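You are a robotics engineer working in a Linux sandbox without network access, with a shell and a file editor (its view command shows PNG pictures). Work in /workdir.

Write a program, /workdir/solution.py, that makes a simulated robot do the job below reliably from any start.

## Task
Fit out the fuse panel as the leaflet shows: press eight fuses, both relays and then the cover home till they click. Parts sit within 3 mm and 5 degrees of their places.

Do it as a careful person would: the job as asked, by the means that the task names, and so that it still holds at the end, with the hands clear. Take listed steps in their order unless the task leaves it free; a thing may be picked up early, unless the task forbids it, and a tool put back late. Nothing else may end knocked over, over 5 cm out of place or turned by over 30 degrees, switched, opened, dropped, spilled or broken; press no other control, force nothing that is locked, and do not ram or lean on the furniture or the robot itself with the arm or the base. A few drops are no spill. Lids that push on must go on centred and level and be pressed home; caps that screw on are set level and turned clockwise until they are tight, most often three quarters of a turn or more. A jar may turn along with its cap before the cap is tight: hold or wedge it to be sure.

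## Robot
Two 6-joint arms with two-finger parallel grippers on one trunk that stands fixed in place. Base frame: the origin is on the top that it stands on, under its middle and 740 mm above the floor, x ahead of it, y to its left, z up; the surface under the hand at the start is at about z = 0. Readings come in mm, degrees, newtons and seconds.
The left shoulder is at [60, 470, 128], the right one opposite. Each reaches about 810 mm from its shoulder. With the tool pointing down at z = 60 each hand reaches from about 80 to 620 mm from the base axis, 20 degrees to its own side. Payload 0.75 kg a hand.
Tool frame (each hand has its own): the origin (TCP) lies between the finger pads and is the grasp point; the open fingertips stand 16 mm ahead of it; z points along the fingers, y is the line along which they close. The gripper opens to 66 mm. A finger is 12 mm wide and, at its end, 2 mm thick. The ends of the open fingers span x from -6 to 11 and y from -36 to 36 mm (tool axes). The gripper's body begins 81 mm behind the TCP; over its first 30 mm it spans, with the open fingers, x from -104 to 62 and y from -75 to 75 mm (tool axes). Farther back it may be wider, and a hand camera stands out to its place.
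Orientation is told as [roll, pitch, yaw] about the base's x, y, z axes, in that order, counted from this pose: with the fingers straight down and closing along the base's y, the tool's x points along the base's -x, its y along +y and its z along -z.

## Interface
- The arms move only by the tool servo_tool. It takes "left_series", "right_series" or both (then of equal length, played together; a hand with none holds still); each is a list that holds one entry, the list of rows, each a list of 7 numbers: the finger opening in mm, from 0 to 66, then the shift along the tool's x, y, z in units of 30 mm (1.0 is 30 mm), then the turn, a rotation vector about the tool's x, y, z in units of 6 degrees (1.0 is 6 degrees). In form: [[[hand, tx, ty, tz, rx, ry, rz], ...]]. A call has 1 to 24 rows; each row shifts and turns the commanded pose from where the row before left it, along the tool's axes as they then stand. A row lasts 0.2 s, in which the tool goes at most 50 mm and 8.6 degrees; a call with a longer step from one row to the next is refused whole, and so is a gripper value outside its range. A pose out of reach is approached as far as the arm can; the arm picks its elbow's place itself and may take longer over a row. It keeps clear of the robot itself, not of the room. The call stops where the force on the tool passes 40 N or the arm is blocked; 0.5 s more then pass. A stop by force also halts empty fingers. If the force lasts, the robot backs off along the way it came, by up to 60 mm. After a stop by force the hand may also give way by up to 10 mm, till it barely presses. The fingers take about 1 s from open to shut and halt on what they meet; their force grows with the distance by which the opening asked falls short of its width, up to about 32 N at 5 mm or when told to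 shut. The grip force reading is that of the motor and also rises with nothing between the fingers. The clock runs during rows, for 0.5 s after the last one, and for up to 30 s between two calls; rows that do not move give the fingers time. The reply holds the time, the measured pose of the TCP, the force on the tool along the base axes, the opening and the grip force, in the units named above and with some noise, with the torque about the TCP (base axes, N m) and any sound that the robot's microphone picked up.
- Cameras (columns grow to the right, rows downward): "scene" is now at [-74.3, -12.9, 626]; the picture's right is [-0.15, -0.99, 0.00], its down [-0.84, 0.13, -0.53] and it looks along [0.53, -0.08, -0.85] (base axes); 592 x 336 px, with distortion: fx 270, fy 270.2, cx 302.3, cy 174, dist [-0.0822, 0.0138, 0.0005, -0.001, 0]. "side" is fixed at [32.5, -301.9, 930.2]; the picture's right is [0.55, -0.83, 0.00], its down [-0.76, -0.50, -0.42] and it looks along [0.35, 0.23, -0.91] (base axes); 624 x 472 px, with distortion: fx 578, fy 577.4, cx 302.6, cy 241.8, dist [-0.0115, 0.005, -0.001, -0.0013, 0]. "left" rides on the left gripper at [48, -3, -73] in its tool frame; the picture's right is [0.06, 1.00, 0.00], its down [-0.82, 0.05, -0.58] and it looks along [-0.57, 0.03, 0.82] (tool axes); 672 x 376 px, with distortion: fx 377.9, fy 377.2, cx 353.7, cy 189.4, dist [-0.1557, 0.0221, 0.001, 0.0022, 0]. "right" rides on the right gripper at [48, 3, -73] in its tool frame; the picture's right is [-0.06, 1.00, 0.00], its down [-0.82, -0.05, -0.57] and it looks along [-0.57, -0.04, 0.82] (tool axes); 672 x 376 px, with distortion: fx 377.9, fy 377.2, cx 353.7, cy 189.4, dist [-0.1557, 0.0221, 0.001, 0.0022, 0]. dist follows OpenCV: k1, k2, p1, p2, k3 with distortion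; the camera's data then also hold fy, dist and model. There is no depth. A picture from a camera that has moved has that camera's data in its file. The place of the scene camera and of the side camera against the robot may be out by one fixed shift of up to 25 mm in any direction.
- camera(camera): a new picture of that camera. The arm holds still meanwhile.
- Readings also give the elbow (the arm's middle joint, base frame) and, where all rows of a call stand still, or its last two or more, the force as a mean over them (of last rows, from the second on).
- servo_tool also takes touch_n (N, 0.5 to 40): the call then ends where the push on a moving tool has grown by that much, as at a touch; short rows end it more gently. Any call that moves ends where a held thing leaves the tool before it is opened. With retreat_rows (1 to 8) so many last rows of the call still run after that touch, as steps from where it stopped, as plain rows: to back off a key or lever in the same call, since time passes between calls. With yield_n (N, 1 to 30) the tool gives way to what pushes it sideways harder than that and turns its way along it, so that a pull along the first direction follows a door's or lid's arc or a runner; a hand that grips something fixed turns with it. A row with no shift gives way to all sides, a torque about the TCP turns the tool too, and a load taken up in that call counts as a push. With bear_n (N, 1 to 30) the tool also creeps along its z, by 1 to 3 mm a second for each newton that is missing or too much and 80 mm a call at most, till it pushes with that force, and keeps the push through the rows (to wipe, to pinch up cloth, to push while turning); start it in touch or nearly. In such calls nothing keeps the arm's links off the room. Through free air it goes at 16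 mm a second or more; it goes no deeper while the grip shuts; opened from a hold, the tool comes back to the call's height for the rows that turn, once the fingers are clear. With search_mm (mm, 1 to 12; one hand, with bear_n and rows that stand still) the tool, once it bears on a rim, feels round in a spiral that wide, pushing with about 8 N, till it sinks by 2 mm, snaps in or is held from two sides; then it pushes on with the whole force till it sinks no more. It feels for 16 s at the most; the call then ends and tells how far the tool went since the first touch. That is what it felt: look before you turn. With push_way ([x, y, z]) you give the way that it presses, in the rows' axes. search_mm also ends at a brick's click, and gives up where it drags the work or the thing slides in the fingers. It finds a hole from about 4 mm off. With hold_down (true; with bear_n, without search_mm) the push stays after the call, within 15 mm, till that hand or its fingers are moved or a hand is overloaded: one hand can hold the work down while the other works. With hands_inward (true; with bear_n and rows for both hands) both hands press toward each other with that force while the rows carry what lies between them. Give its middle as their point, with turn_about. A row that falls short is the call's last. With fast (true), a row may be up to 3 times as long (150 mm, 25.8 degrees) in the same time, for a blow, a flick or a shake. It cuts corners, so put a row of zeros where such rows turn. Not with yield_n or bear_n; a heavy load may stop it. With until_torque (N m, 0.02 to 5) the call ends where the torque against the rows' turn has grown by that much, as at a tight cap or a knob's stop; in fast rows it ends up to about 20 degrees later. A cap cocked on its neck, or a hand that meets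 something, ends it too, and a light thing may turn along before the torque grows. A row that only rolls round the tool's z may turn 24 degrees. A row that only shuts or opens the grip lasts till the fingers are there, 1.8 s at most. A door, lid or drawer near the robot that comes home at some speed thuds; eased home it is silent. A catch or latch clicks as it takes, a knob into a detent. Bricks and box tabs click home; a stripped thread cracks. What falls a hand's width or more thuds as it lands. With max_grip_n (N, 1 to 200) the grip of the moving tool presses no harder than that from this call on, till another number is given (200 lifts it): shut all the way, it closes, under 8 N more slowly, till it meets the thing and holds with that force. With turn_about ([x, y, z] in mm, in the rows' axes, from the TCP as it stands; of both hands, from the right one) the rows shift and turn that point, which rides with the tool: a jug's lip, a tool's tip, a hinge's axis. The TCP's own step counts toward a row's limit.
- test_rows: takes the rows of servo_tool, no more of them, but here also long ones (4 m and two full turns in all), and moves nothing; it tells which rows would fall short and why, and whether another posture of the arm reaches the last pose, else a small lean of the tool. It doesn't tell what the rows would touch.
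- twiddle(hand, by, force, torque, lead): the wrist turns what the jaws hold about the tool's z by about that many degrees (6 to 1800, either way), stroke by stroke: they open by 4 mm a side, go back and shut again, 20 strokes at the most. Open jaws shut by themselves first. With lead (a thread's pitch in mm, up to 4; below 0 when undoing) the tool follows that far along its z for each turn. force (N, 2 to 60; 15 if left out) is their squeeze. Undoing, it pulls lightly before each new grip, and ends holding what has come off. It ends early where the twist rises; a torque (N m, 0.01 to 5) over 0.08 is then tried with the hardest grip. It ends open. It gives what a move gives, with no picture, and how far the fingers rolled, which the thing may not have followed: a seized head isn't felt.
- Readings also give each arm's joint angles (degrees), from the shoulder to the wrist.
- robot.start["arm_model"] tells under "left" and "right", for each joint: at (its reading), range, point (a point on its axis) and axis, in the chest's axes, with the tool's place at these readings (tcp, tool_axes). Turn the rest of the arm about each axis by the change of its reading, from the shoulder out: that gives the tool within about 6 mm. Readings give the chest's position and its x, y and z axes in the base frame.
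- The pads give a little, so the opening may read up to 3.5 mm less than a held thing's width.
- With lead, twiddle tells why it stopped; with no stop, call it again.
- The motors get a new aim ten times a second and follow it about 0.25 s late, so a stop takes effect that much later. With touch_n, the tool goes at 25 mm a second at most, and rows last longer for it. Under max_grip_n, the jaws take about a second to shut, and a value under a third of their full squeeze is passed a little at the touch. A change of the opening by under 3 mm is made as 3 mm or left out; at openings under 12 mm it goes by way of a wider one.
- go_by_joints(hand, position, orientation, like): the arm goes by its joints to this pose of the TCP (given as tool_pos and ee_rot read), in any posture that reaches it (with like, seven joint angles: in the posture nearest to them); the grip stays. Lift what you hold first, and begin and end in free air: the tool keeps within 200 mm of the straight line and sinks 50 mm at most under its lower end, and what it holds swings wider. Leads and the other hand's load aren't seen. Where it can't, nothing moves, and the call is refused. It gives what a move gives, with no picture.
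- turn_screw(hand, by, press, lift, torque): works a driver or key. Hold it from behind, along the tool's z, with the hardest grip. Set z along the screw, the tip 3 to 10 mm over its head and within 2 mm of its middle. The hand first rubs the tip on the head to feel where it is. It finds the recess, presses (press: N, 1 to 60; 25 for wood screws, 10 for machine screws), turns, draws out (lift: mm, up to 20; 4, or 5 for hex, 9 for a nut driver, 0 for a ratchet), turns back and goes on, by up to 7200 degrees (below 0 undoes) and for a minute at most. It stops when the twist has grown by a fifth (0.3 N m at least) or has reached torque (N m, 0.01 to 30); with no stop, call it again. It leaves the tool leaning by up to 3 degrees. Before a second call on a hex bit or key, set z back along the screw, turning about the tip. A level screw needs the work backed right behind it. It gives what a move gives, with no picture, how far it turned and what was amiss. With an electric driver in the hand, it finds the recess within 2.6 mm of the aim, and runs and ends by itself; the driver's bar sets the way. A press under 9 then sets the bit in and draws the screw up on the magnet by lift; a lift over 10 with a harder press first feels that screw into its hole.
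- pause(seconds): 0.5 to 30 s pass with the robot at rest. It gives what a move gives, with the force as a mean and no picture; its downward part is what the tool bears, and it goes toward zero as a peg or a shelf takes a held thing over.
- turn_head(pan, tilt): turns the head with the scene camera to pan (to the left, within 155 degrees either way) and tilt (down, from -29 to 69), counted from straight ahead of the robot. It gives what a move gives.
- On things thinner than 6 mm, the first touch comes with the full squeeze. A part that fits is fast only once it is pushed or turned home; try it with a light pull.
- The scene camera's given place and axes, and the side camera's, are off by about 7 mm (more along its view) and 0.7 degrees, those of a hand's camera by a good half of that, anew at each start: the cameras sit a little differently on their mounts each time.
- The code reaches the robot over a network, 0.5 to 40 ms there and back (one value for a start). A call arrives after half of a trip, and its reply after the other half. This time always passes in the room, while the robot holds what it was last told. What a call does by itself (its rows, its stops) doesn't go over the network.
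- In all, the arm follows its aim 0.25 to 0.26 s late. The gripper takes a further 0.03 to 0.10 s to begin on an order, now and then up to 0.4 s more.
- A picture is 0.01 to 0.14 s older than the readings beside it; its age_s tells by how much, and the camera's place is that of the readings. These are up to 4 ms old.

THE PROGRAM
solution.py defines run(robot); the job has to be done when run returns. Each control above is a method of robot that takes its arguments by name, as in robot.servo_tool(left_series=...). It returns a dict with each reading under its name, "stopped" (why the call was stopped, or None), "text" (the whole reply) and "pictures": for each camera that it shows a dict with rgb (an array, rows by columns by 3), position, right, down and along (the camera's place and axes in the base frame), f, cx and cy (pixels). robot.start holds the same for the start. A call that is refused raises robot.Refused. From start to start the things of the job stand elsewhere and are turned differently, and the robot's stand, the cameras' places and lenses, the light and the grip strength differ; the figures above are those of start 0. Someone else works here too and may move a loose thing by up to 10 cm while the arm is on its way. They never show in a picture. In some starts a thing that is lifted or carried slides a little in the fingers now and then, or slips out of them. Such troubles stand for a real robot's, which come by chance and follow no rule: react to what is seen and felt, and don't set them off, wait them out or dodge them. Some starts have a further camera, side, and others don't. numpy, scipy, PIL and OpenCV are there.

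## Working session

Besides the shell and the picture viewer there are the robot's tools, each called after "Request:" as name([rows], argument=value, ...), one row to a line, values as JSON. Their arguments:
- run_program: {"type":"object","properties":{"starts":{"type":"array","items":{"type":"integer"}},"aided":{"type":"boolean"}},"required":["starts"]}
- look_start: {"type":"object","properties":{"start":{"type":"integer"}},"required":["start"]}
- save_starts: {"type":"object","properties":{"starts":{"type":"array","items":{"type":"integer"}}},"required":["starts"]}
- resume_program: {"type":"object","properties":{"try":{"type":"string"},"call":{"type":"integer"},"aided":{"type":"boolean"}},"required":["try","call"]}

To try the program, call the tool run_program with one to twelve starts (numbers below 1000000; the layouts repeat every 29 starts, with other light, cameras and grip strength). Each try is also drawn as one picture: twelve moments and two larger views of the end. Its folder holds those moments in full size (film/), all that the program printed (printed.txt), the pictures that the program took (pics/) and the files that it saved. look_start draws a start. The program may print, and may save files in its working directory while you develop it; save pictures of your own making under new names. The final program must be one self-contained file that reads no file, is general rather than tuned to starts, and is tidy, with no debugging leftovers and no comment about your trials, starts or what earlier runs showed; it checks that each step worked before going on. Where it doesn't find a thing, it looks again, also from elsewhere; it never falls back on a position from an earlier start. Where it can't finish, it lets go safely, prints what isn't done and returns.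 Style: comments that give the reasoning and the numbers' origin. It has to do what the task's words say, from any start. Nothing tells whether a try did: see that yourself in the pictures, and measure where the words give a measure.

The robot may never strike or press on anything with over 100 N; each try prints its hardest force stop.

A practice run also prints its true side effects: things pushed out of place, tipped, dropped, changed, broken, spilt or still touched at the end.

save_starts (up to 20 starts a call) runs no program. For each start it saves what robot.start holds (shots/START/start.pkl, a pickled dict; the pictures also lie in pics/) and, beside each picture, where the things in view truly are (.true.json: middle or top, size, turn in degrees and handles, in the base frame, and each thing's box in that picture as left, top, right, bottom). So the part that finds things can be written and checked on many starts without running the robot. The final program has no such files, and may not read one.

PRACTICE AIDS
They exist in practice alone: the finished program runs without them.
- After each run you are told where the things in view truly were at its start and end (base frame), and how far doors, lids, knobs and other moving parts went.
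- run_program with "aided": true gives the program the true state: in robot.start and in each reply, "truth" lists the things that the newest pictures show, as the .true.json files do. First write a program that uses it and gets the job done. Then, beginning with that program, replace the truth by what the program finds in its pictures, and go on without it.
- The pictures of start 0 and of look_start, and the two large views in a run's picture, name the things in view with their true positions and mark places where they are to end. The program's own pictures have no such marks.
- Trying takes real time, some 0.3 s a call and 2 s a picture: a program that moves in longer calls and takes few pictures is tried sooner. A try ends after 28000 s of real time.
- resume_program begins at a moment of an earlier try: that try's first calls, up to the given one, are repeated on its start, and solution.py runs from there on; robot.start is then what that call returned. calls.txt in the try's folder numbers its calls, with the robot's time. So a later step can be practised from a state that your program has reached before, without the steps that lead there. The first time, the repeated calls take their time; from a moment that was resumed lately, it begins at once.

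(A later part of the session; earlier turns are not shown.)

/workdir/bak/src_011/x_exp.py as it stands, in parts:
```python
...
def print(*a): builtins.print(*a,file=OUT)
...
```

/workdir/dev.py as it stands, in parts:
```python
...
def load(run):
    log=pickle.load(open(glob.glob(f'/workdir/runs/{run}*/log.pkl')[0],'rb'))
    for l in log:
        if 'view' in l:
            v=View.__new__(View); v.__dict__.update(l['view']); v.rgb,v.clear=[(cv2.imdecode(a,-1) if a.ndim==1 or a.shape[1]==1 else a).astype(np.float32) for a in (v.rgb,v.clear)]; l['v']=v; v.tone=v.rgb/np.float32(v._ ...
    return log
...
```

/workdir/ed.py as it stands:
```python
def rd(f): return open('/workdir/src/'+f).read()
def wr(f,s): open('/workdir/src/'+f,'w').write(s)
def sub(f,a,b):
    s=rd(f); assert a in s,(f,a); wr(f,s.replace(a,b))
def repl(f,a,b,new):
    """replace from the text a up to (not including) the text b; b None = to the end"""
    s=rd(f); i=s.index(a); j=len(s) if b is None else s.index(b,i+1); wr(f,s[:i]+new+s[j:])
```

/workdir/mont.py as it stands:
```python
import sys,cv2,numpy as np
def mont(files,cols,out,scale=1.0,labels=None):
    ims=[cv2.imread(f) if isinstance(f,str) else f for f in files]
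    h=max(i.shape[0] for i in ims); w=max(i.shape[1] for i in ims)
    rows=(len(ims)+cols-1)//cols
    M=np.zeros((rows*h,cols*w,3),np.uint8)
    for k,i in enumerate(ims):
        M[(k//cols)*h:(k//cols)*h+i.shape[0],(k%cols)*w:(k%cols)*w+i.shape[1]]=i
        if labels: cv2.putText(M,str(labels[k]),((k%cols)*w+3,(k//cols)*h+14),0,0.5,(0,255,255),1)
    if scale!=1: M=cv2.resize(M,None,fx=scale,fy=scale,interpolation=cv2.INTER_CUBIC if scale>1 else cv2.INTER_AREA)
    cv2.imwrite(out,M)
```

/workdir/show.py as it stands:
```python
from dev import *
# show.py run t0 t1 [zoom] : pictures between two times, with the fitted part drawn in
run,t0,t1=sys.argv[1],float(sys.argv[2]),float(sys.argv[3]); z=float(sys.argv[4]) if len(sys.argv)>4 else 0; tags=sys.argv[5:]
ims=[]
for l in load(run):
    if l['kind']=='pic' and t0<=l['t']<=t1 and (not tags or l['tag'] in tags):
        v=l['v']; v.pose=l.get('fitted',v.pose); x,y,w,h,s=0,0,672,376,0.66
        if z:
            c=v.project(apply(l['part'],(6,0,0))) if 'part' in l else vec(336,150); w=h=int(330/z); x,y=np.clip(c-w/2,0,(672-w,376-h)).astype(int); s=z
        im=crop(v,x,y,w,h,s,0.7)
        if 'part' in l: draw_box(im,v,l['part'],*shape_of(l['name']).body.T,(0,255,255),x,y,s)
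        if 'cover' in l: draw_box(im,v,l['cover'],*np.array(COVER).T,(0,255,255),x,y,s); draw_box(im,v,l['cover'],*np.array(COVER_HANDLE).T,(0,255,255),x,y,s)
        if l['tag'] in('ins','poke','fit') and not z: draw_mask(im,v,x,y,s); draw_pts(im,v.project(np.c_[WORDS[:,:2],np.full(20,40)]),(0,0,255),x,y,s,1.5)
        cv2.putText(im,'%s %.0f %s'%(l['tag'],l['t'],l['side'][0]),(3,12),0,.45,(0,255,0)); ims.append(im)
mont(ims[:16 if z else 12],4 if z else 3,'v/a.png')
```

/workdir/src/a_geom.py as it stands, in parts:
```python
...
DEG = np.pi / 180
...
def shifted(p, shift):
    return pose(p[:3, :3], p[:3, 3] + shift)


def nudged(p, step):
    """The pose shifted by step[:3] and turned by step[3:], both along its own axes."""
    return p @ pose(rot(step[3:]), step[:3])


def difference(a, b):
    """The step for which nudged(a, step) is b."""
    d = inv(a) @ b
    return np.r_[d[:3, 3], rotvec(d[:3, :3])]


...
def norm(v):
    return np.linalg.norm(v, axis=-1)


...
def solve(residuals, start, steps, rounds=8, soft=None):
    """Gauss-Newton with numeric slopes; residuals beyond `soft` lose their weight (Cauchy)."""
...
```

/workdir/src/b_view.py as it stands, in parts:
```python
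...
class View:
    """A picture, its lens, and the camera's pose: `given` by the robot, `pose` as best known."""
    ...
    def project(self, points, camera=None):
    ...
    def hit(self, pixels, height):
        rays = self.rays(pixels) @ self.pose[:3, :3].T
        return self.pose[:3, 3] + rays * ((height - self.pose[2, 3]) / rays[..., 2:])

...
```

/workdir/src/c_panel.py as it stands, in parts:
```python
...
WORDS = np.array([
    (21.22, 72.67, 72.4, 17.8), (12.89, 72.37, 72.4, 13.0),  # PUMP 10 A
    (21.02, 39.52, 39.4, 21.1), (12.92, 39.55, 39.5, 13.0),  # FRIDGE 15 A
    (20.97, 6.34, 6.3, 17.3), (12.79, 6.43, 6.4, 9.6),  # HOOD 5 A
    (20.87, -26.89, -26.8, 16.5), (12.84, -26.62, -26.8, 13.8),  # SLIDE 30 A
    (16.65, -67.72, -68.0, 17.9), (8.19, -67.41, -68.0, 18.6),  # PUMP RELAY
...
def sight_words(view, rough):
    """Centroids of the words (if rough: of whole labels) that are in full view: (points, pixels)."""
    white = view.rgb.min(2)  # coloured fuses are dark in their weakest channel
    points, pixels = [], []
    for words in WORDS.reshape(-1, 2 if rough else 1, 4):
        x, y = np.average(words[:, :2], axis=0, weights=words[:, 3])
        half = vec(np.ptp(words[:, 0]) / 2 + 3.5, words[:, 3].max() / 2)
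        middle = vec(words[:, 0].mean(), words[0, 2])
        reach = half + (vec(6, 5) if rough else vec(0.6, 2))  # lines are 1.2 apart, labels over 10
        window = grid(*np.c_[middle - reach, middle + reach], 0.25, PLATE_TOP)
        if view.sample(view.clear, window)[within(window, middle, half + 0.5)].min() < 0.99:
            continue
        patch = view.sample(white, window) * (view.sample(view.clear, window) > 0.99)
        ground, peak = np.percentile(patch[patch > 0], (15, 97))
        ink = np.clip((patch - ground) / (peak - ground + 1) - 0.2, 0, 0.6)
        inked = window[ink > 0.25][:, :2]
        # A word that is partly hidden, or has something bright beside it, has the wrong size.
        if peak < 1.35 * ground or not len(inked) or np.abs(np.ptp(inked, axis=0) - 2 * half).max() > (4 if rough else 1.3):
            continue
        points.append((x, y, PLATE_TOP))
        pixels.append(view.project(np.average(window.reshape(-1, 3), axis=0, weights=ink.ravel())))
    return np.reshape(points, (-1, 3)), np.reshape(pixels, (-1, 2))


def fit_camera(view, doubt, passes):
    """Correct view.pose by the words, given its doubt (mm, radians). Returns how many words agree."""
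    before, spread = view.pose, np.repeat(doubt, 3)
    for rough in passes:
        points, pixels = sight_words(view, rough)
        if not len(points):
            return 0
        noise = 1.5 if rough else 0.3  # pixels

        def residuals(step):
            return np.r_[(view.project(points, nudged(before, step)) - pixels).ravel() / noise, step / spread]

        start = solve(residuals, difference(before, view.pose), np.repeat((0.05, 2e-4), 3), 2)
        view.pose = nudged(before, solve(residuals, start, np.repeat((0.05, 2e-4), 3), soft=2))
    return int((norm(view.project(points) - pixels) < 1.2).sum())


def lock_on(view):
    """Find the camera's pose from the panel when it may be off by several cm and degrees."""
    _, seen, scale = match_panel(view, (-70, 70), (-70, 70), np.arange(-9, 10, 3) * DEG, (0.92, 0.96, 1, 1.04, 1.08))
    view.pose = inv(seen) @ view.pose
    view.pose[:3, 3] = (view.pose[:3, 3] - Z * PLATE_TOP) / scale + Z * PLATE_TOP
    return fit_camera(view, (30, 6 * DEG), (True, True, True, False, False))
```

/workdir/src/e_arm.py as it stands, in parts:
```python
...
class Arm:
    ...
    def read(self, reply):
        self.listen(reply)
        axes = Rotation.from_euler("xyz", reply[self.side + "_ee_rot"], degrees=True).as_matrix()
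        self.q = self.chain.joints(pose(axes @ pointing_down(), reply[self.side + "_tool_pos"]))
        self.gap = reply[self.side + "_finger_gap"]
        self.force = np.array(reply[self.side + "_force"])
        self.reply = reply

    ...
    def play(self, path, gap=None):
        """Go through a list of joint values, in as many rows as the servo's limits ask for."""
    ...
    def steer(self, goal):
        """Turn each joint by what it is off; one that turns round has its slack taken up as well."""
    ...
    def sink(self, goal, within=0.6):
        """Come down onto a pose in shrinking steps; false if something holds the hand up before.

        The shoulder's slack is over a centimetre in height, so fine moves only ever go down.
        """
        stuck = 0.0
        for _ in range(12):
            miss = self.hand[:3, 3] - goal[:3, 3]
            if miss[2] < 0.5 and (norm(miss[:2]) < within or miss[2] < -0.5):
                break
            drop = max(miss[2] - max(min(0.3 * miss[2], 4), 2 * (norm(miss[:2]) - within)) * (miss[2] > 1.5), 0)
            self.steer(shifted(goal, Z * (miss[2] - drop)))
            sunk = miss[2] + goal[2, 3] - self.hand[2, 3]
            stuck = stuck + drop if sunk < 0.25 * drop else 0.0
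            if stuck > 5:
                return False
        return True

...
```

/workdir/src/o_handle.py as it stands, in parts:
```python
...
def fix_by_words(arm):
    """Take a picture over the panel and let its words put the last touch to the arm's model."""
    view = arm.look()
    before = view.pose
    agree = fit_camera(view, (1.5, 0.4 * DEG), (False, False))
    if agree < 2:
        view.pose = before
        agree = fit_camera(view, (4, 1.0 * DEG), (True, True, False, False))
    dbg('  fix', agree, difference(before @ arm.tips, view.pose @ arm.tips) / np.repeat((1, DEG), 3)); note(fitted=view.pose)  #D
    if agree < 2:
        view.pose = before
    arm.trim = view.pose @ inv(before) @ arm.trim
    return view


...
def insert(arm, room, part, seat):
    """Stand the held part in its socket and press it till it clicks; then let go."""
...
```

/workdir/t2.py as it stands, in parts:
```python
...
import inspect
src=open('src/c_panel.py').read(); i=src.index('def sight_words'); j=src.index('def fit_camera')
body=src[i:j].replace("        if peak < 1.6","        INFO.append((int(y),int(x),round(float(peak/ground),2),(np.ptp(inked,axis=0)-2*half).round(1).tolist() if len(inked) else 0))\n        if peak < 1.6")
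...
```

View /workdir/v/a.png

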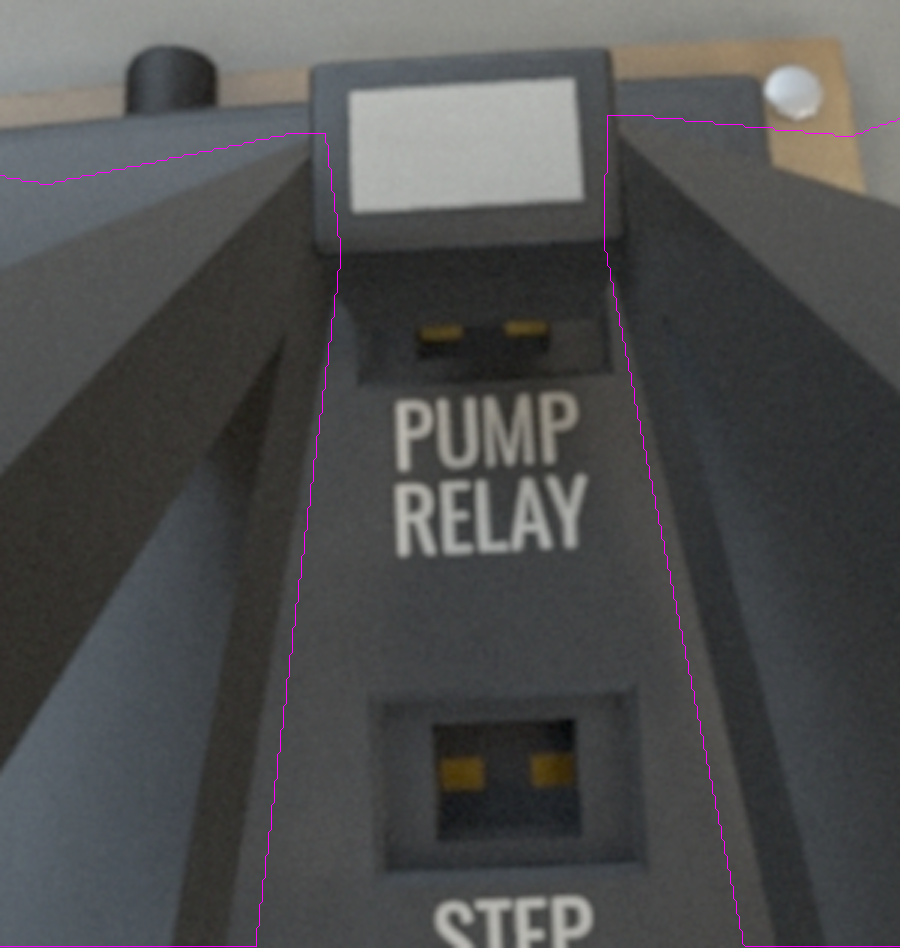

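```bash
cd /workdir && cat > mkw.py <<'EOF'
from dev import *
out=[]
for r in sorted(glob.glob('runs/019*')):
    for l in load(r.split('/')[1]):
        if l['kind']=='pic' and l['tag'] in('ins','fit') and 'fitted' in l:
            v=l['v']; v.rgb=v.rgb.astype(np.uint8); v.clear=v.clear.astype(np.uint8); del v.tone; out.append(dict(run=r[9:],t=l['t'],tag=l['tag'],view=v.__dict__,fitted=l['fitted'],tips=l['tips']))
pickle.dump(out,open('/tmp/w.pkl','wb')); print(len(out))
EOF
python3 mkw.py; cat > /tmp/p1.py <<'EOF'
import sys; sys.path.insert(0,'/workdir')
from ed import *
sub('c_panel.py','''        ink = np.clip((patch - ground) / (peak - ground + 1) - 0.2, 0, 0.6)
''','''        if MODE[0]:
            # The hand's shadow may dim one end of a word: level the light by the brightest ink within 3 mm.
            light = ndimage.uniform_filter1d(ndimage.maximum_filter1d(patch.max(0), 25), 25)
            patch = patch * light.max() / np.maximum(light, 0.6 * light.max() + 1)
            ground, peak = np.percentile(patch[patch > 0], (15, 97))
        ink = np.clip((patch - ground) / (peak - ground + 1) - 0.2, 0, 0.6)
''')
repl('c_panel.py','        noise = 1.5 if rough','def lock_on','''        # In pixels: the picture's grain, and 0.15 mm for uneven light on the word.
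        noise = np.hypot(0.3, 0.15 * view.focal[0] / norm(points - before[:3, 3])) * (5 if rough else 1)

        def residuals(step):
            return np.r_[((view.project(points, nudged(before, step)) - pixels) / noise[:, None]).ravel(), step / spread]

        steps, soft = np.repeat((0.05, 2e-4), 3), np.r_[np.full(pixels.size, 2), np.full(6, np.inf)]
        start = solve(residuals, difference(before, view.pose), steps, 2)
        view.pose = nudged(before, solve(residuals, start, steps, soft=soft))
    return int((norm(view.project(points) - pixels) < 3.3 * noise).sum())


''')
EOF
python3 /tmp/p1.py; cat > e1.py <<'EOF'
from dev import *
import dev
dev.MODE=MODE=[0]
D=pickle.load(open('/tmp/w.pkl','rb'))
for m in (0,1):
    MODE[0]=m; R={}; pair=[]
    for d in D:
        v=View.__new__(View); v.__dict__.update(d['view']); v.rgb=v.rgb.astype(np.float32); v.clear=v.clear.astype(np.float32); v.pose=d['fitted']
        if d['tag']!='ins': continue
        n=fit_camera(v,(1.5,.4*DEG),(False,False)); P,U=sight_words(v,False)
        if len(P)<2: continue
        e=(v.hit(U,40)-P)[:,:2]; idx=[np.argmin(norm(WORDS[:,:2]-p[:2])) for p in P]
        for k,x in zip(idx,e):
            if len(P)>=4: R.setdefault(k,[]).append(x)
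            if k%2==0 and k+1 in idx: pair.append((k,*(x-e[idx.index(k+1)])))
    A=np.vstack(list(R.values())); pair=np.array(pair)
    print(m,len(A),A.std(0),'pairs',pair[:,1:].std(0),np.percentile(np.abs(pair[:,2]),(50,90,99)))
    print('  pair means',{int(k):pair[pair[:,0]==k,1:].mean(0).round(2).tolist() for k in np.unique(pair[:,0])})
EOF
python3 e1.py
```

```text
268
0 1376 [0.12 0.14] pairs [0.16 0.22] [0.11 0.33 0.96]
  pair means {0: [-0.19, 0.07], 2: [-0.18, 0.12], 4: [-0.24, 0.07], 6: [-0.25, 0.1], 8: [-0.01, -0.07], 10: [-0.05, 0.16], 12: [-0.0, 0.14], 14: [0.01, 0.11], 16: [-0.01, 0.05], 18: [0.02, 0.02]}
1 1381 [0.13 0.11] pairs [0.17 0.19] [0.09 0.26 0.83]
  pair means {0: [-0.21, -0.05], 2: [-0.19, 0.11], 4: [-0.24, 0.03], 6: [-0.25, 0.01], 8: [-0.01, -0.25], 10: [-0.05, 0.3], 12: [0.01, 0.1], 14: [0.01, 0.05], 16: [-0.01, 0.09], 18: [0.02, -0.06]}
```

```bash
cd /workdir && cat > /tmp/p1.py <<'EOF'
import sys; sys.path.insert(0,'/workdir')
from ed import *
repl('c_panel.py','        if MODE[0]:','        ink = np.clip((patch - ground)','')
sub('o_handle.py','agree = fit_camera(view, (4, 1.0 * DEG), (True, True, False, False))','agree = fit_camera(view, (4, 0.5 * DEG), (True, True, False, False))')
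sub('e_arm.py','''            self.steer(shifted(goal, Z * (miss[2] - drop)))
''','''            before = self.aim
            self.steer(shifted(goal, Z * (miss[2] - drop)))
            if self.force[2] > 8:  # friction alone reads under 6 N on the way down
                self.play([(before + self.aim) / 2])
                return False
''')
EOF
python3 /tmp/p1.py; awk '$1>=985 && $1<=1110' runs/019_start1/out.txt | grep -vE "press|down" | cut -c1-130; python3 show.py 019_start1 985 1045 0
```

```text
994   cover fit [0.88 0.94] [-0.68 -0.79 -3.12 -0.13  0.36 -0.21]
997   cover fit [0.93 0.05] [ 0.94 -0.59  2.1  -0.62  0.02  0.09]
1001   sunk [-0.57  0.11 -0.29] [ 0.4 -1.3  2.7]
1002   gap 11.2
1003   cover held [0.89 0.54] [-0.83 -1.25  0.24 -1.38  1.19 -0.17]
1014   fix 4 [ 1.12 -0.59 -0.34  0.06  0.15  0.1 ]
1014   cover held [0.85] [-2.95 -0.03 -4.33 -0.23  0.16  0.02]
1014   fix 4 [-0.16 -0.23  0.29  0.   -0.01  0.12]
1014   cover held [0.77] [-3.16 -0.12 -4.15 -0.38  0.37  0.03]
1018   fix 4 [-0.05 -0.04  0.03  0.02 -0.01 -0.02]
1018   cover held [0.76] [-1.76 -0.04 -4.13 -0.29 -1.04 -0.04]
1028   MISSED 9.8482555004733
1031   fix 4 [ 0.19  0.22 -0.07 -0.03  0.03 -0.01]
1031   cover held [0.86] [-0.9   0.03 -4.14 -0.14 -1.93  0.1 ]
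1032   fix 4 [-0.2  -0.22  0.26  0.03 -0.02  0.02]
1032   cover held [0.75] [-1.66 -0.06 -4.11 -0.29 -1.08  0.08]
1033   fix 4 [-0.11  0.13  0.07 -0.02 -0.01  0.03]
1033   cover held [0.76] [-2.27 -0.05 -4.03 -0.27 -0.41  0.06]
1043   MISSED 9.813705797954995
1046   fix 4 [ 0.38  0.07 -0.26  0.03  0.05 -0.13]
1046   cover held [0.85] [-0.55  0.   -4.08 -0.17 -2.31  0.12]
1049   fix 4 [-0.26  0.04  0.13 -0.03 -0.03  0.09]
1049   cover held [0.76] [-1.85 -0.08 -3.98 -0.31 -0.87  0.11]
1051   fix 4 [-0.   -0.07 -0.    0.01  0.    0.02]
1051   cover held [0.76] [-1.36 -0.02 -4.06 -0.22 -1.41  0.1 ]
1060   MISSED 9.393965628463036
1062 SETBACK the cover does not click
1076 cover right 0
1086   cover fit [0.89 0.84] [-6.49 -2.2  -3.2   0.17  0.7   0.33]
1089   cover fit [0.9  0.68] [-0.85  0.42  1.24  0.05  1.16  0.01]
1092   sunk [-0.44 -0.    0.27] [0.3 1.8 2.4]
1094   gap 11.2
1095   cover held [0.83 0.53] [ 0.22  0.33  0.44  0.17  0.88 -0.35]
1103 STOPPED stopped in row 1 (right hand): the held thing left the tool; the commanded pose 
1103 SETBACK stopped in row 1 (right hand): the held thing left the tool; the commanded pose is now the measured one
```

View /workdir/v/a.png

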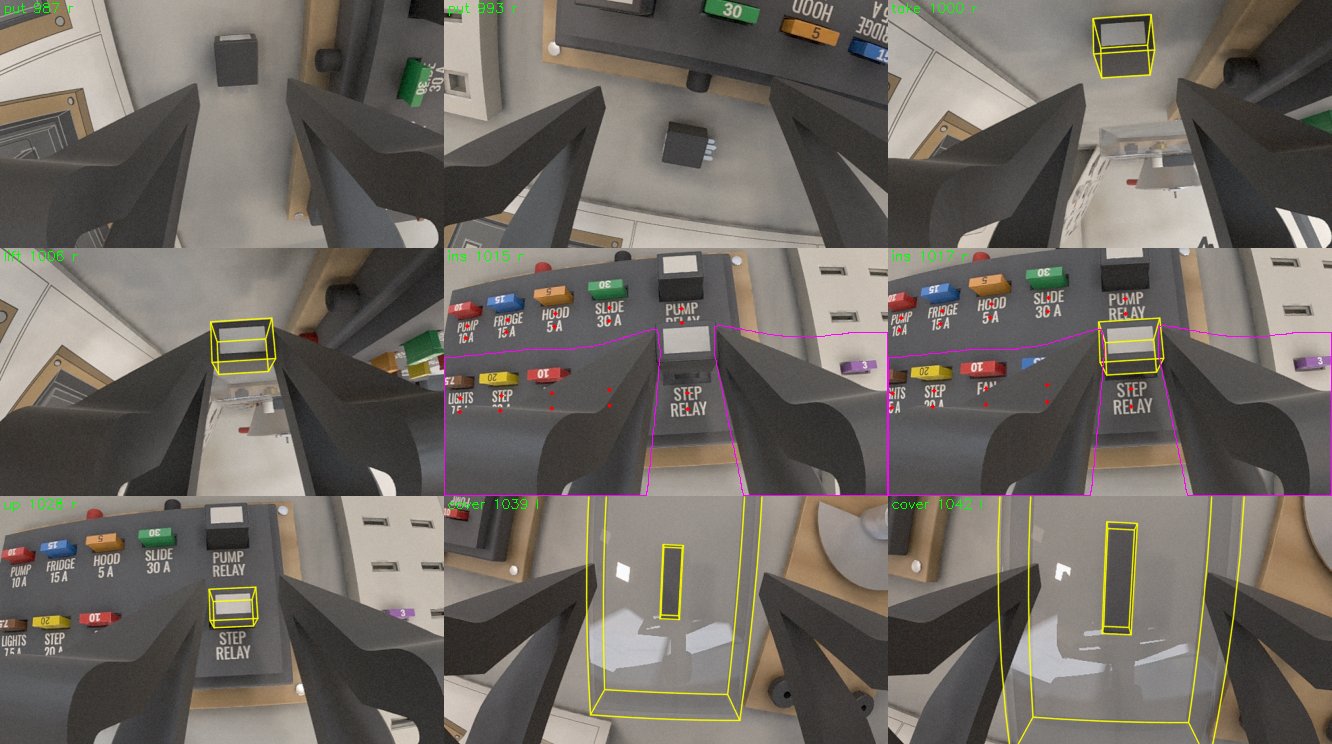

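```bash
cd /workdir && sed -i "s#glob.glob(f'/workdir/runs/{run}\*/log.pkl')\[0\]#sorted(glob.glob(f'/workdir/runs/{run}*/log.pkl'),key=len)[0]#" dev.py && python3 show.py 019_start1 990 1030 0 cover fit
```

```text
(no output)
```

View /workdir/v/a.png

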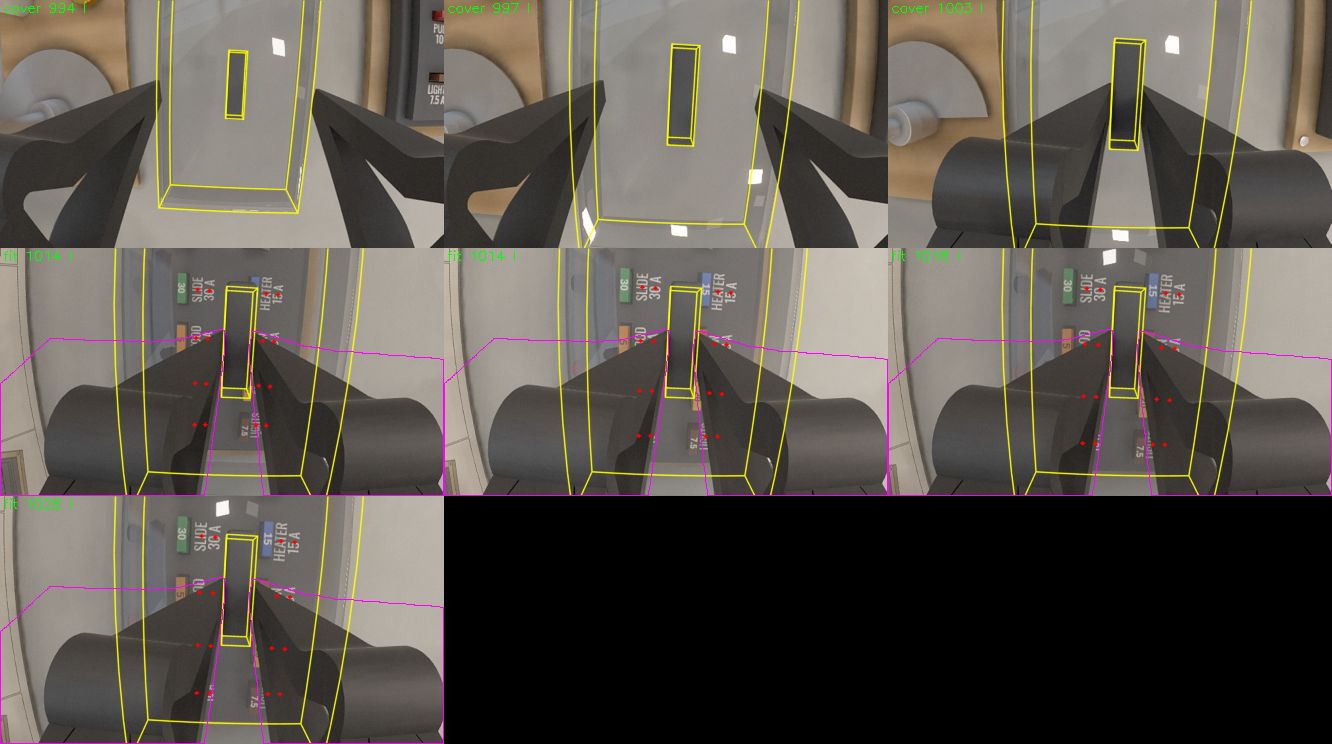

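```bash
cd /workdir && cat > e1.py <<'EOF'
import glob,re,numpy as np
np.set_printoptions(precision=1,suppress=True,linewidth=200)
for f in sorted(glob.glob('runs/01[89]*/out.txt')):
    t=open(f).read()
    if ' cover held' not in t: continue
    t=t[t.index('cover fit'):]; N=lambda l:np.array([float(x) for x in re.findall(r'-?\d+\.?\d*(?:e-?\d+)?',l)])
    held=[N(l) for l in t.splitlines() if 'cover held' in l]; fit=[N(l) for l in t.splitlines() if 'cover fit' in l]
    pr=[N(l) for l in t.splitlines() if ' press' in l]; dn=[N(l) for l in t.splitlines() if ' down' in l]
    print(f[5:-8],'fit',fit[1][1:3],'lift',held[0][1:3],held[0][3:],'panel',held[3][2:],'end',(pr[-1][2:5] if pr else ''),'MISS'*('MISSED' in t))
EOF
python3 e1.py
```

```text
018_start10 fit [0.9 0.2] lift [0.9 0.2] [ 0.6 -2.2 -0.1 -1.8  0.  -0.2] panel [ 0.7  0.  -0.1  0.1 -0.7  0.1] end [-0.3 -1.2 74.8] 
018_start11 fit [0.9 0.1] lift [0.9 0.4] [-0.1 -0.4  0.  -1.   0.5 -0.2] panel [ 0.6  0.   0.2  0.1 -0.6  0. ] end [ 0.5  0.6 77.1] 
018_start14 fit [0.9 0.4] lift [0.8 0.3] [ 0.1 -1.6 -0.1 -2.   0.2 -0.1] panel [ 0.7 -0.  -0.1  0.1 -0.7  0.2] end [-0.  -0.9 77.3] 
018_start18 fit [0.9 0. ] lift [0.8 0.3] [ 3.5  0.9 -0.2  0.1 -4.   0.1] panel [-0.  -0.   0.   0.   0.2  0.2] end [ 0.1 -0.7 74.9] 
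018_start21 fit [0.9 0. ] lift [0.8 0.3] [ 2.9 -0.6 -0.   0.1 -3.2 -0.2] panel [-0.3  0.  -0.   0.   0.4  0.4] end [-0.4 -1.5 75.4] 
018_start22 fit [0.9 0.4] lift [0.7 0.3] [-2.6  0.1 -0.4 -0.1  3.3 -0.3] panel [ 2.4 -0.  -0.2 -0.  -3.3  0.1] end [ 0.5 -0.8 75.3] 
018_start27 fit [0.9 0. ] lift [0.9 0.2] [-1.7  0.6  0.2  1.1  1.4  0.2] panel [ 0.7 -0.2 -0.3 -0.1 -0.8 -0.1] end [ 0.1 -0.2 77.2] 
018_start28 fit [0.9 0.2] lift [0.9 0.4] [ 3.7  0.8 -0.6 -0.1 -4.  -0.1] panel [-1.1 -0.1  0.1  0.1  1.3  0.3] end [ 0.3 -0.4 74. ] 
018_start8 fit [0.9 0.8] lift [0.9 0.3] [ 0.4 -2.  -0.1 -1.8  0.5 -0.1] panel [ 0.5  0.  -0.1  0.  -0.4  0. ] end [-0.3  0.5 74.8] 
019_start1 fit [0.9 0.1] lift [0.9 0.5] [-0.8 -1.2  0.2 -1.4  1.2 -0.2] panel [-1.8 -0.  -4.1 -0.3 -1.  -0. ] end [ 0.6  0.4 83.3] MISS
019_start15 fit [0.9 0.3] lift [0.9 0.2] [ 3.9 -0.3  0.6 -0.1 -4.  -0.2] panel [ 0.2 -0.  -0.1  0.1 -0.2  0.1] end [ 0.7  0.5 75.1] 
019_start16 fit [0.9 0. ] lift [0.8 0.3] [ 2.3 -0.7 -0.3  0.3 -2.2 -0.3] panel [-2.4  0.   0.2 -0.   2.7  0. ] end [ 0.8  1.  76. ] 
019_start17 fit [0.9 0.1] lift [0.9 0.2] [ 0.3  2.4  0.   1.7 -0.2 -0.1] panel [ 0.2 -0.1  0.   0.1 -0.2  0.1] end [ 1.  -0.5 75.9] 
019_start19 fit [0.9 0.1] lift [0.8 0.5] [ 2.5  0.4 -0.3  0.8 -2.7  0.2] panel [-2.9  0.   0.4 -0.   3.3  0.1] end [ 1.8 -0.2 74.2] 
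019_start21 fit [0.9 0. ] lift [0.9 0.3] [ 1.1  0.6 -0.5 -0.9 -0.9 -0.2] panel [ 0.7  0.  -3.9  0.  -0.8  0.4] end [-0.1  0.  79.7] 
019_start22 fit [0.9 0.6] lift [0.8 0.4] [-0.2  0.2  0.3  1.6 -0.2  0.1] panel [ 0.7 -0.1 -0.9 -0.1 -1.7 -0.1] end [-0.3 -1.6 73.6] 
019_start25 fit [0.9 0.6] lift [0.9 0.7] [-0.2 -0.8  0.1 -0.5  1.1  0.1] panel [ 4.3  0.1 -1.9 -0.1 -3.7 -0.1] end [ 0.1  3.  74.5] 
019_start4 fit [0.9 0. ] lift [0.9 0.3] [ 0.3  1.1 -0.   1.6 -0.1 -0. ] panel [-0.1 -0.1 -0.   0.   0.1  0.2] end [ 0.2 -0.5 75.4] 
019_start9 fit [0.9 0.3] lift [0.9 0.4] [ 3.1 -1.5 -0.3  0.1 -3.3  0.1] panel [-0.1 -0.  -0.1  0.   0.1  0.4] end [-0.2  0.5 74.6] 
```

```bash
cd /workdir && awk '$1>=1017 && $1<=1030' runs/019_start1/out.txt | grep -E "press|down" | cut -c1-130; for s in 21 4 25 19; do echo $s; grep -E "press|down|heard" runs/019_start$s/out.txt | tail -9 | cut -c1-100; done
```

```text
1019   down 9.5 [-0.31  1.6 ] 11.4 [-4.6  6.3 -1.1]
1020   down 9.4 [ 1.18 -0.94] 12.8 [-5.8 10.8 -1.5]
1021   down 10.8 [ 0.87 -0.28] 10.2 [  7.  -10.5   1.8]
1022   down 8.2 [ 0.87 -0.28] 10.3 [ 6.4 -9.2  1.8]
1022   down 8.3 [ 1.06 -0.51] 10.1 [ 6.9 -8.3  5. ]
1023   down 8.1 [ 1.28 -0.64] 10.1 [ 5.8 -4.5 11.2]
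1024   press 3 [ 0.86  0.16 84.23] [-5.3  9.4  7.5] 11.2
1025   press 6 [ 0.86  0.16 84.13] [ 0.5  2.4 17.4] 11.2
1025   press 9 [ 0.92  0.13 84.03] [-3.4  7.7 20.5] 11.2
1026   press 12 [ 0.98  0.13 83.93] [-5.3 10.3 24. ] 11.2
1027   press 15 [ 0.94  0.63 83.72] [-8.3 14.2 27.4] 11.2
1028   press 18 [ 1.03  0.63 83.62] [-9.6 17.1 33.1] 11.2
21
1219   down 6.3 [ 0.05 -0.57] 6.4 [ 6.  -5.9  7.5]
1220   down 4.4 [ 0.05 -0.8 ] 6.3 [ 3.5 -4.5  5.2]
1221   down 4.3 [ 0.05 -0.7 ] 6.3 [-2.9  4.5  3.5]
1221   down 4.3 [ 0.05 -0.7 ] 6.3 [0.  1.6 6.5]
1222   press 3 [ 0.01 -0.18 80.67] [-0.7  2.3 11. ] 11.2
1223   press 6 [ 0.01 -0.21 80.48] [-1.6  4.  16.5] 11.2
1223   press 9 [ 0.24 -0.33 80.4 ] [-2.2  5.3 20.1] 11.2
1224 heard snap
1224   press 12 [-0.07  0.01 79.67] [-7.5 11.2 24.6] 11.2
4
954   down 4.6 [-0.8  0.1] 4.1 [-1.9  3.1  3. ]
955   down 2.1 [-0.5  -0.03] 4.0 [-0.9  1.2  5.1]
956   down 2.0 [-0.48  0.07] 3.7 [-6.6 10.2  3.1]
957   down 1.7 [-0.69 -0.24] 3.7 [-2.2  3.7  7.2]
957   press 3 [ 0.69 -0.77 76.55] [ 0.6  0.6 15.1] 11.3
958   press 6 [ 0.69 -0.87 76.34] [-9.8 15.3 15.6] 11.3
959   press 9 [ 0.74 -0.92 76.1 ] [-6.8 10.  20.3] 11.3
960 heard snap
960   press 12 [ 0.22 -0.48 75.39] [-1.5  5.3 31.8] 11.3
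25
1023   down 6.2 [-0.18  1.19] 6.1 [0.3 1.8 2.4]
1024   down 4.1 [-0.28  1.39] 3.8 [1.6 2.7 2.6]
1024   down 1.8 [-0.29  1.18] 3.5 [1.8 3.2 5.7]
1025   down 1.5 [0.11 0.67] 3.0 [ 3.2  7.8 11.3]
1026   down 1.0 [0.11 0.67] 3.0 [-3.2 -3.1  5.9]
1027   press 3 [ 0.11  2.5  75.28] [-4.  -3.8 13.8] 11.0
1027   press 6 [ 0.2   2.47 75.27] [-2.2  0.  18.7] 11.0
1028 heard snap
1028   press 9 [ 0.12  3.02 74.45] [-4.3 -2.9 21.7] 11.0
19
1070   down 8.0 [-1.8  -0.76] 9.6 [-3.7  3.9  4.5]
1071   down 7.6 [-1.21 -1.89] 8.7 [-2.9  1.1  7.3]
1071   down 6.7 [-1.34 -2.09] 8.3 [-1.  -1.2  6.4]
1072   press 3 [-1.42 -1.99 79.86] [-6.7  7.4  9.6] 11.2
1073   press 6 [ 1.69 -0.76 74.96] [-5.9  8.6 10.9] 11.4
1074   press 9 [ 1.65 -0.86 74.86] [-3.5  5.8 16.9] 11.2
1074   press 12 [ 1.55 -0.96 74.76] [-0.4  1.7 21.8] 11.2
1075 heard snap
1075   press 15 [ 1.76 -0.24 74.25] [-6.2  8.4 24.6] 11.2
```

```bash
cd /workdir && python3 show.py 019_start1 1100 1175 0
```

```text
(no output)
```

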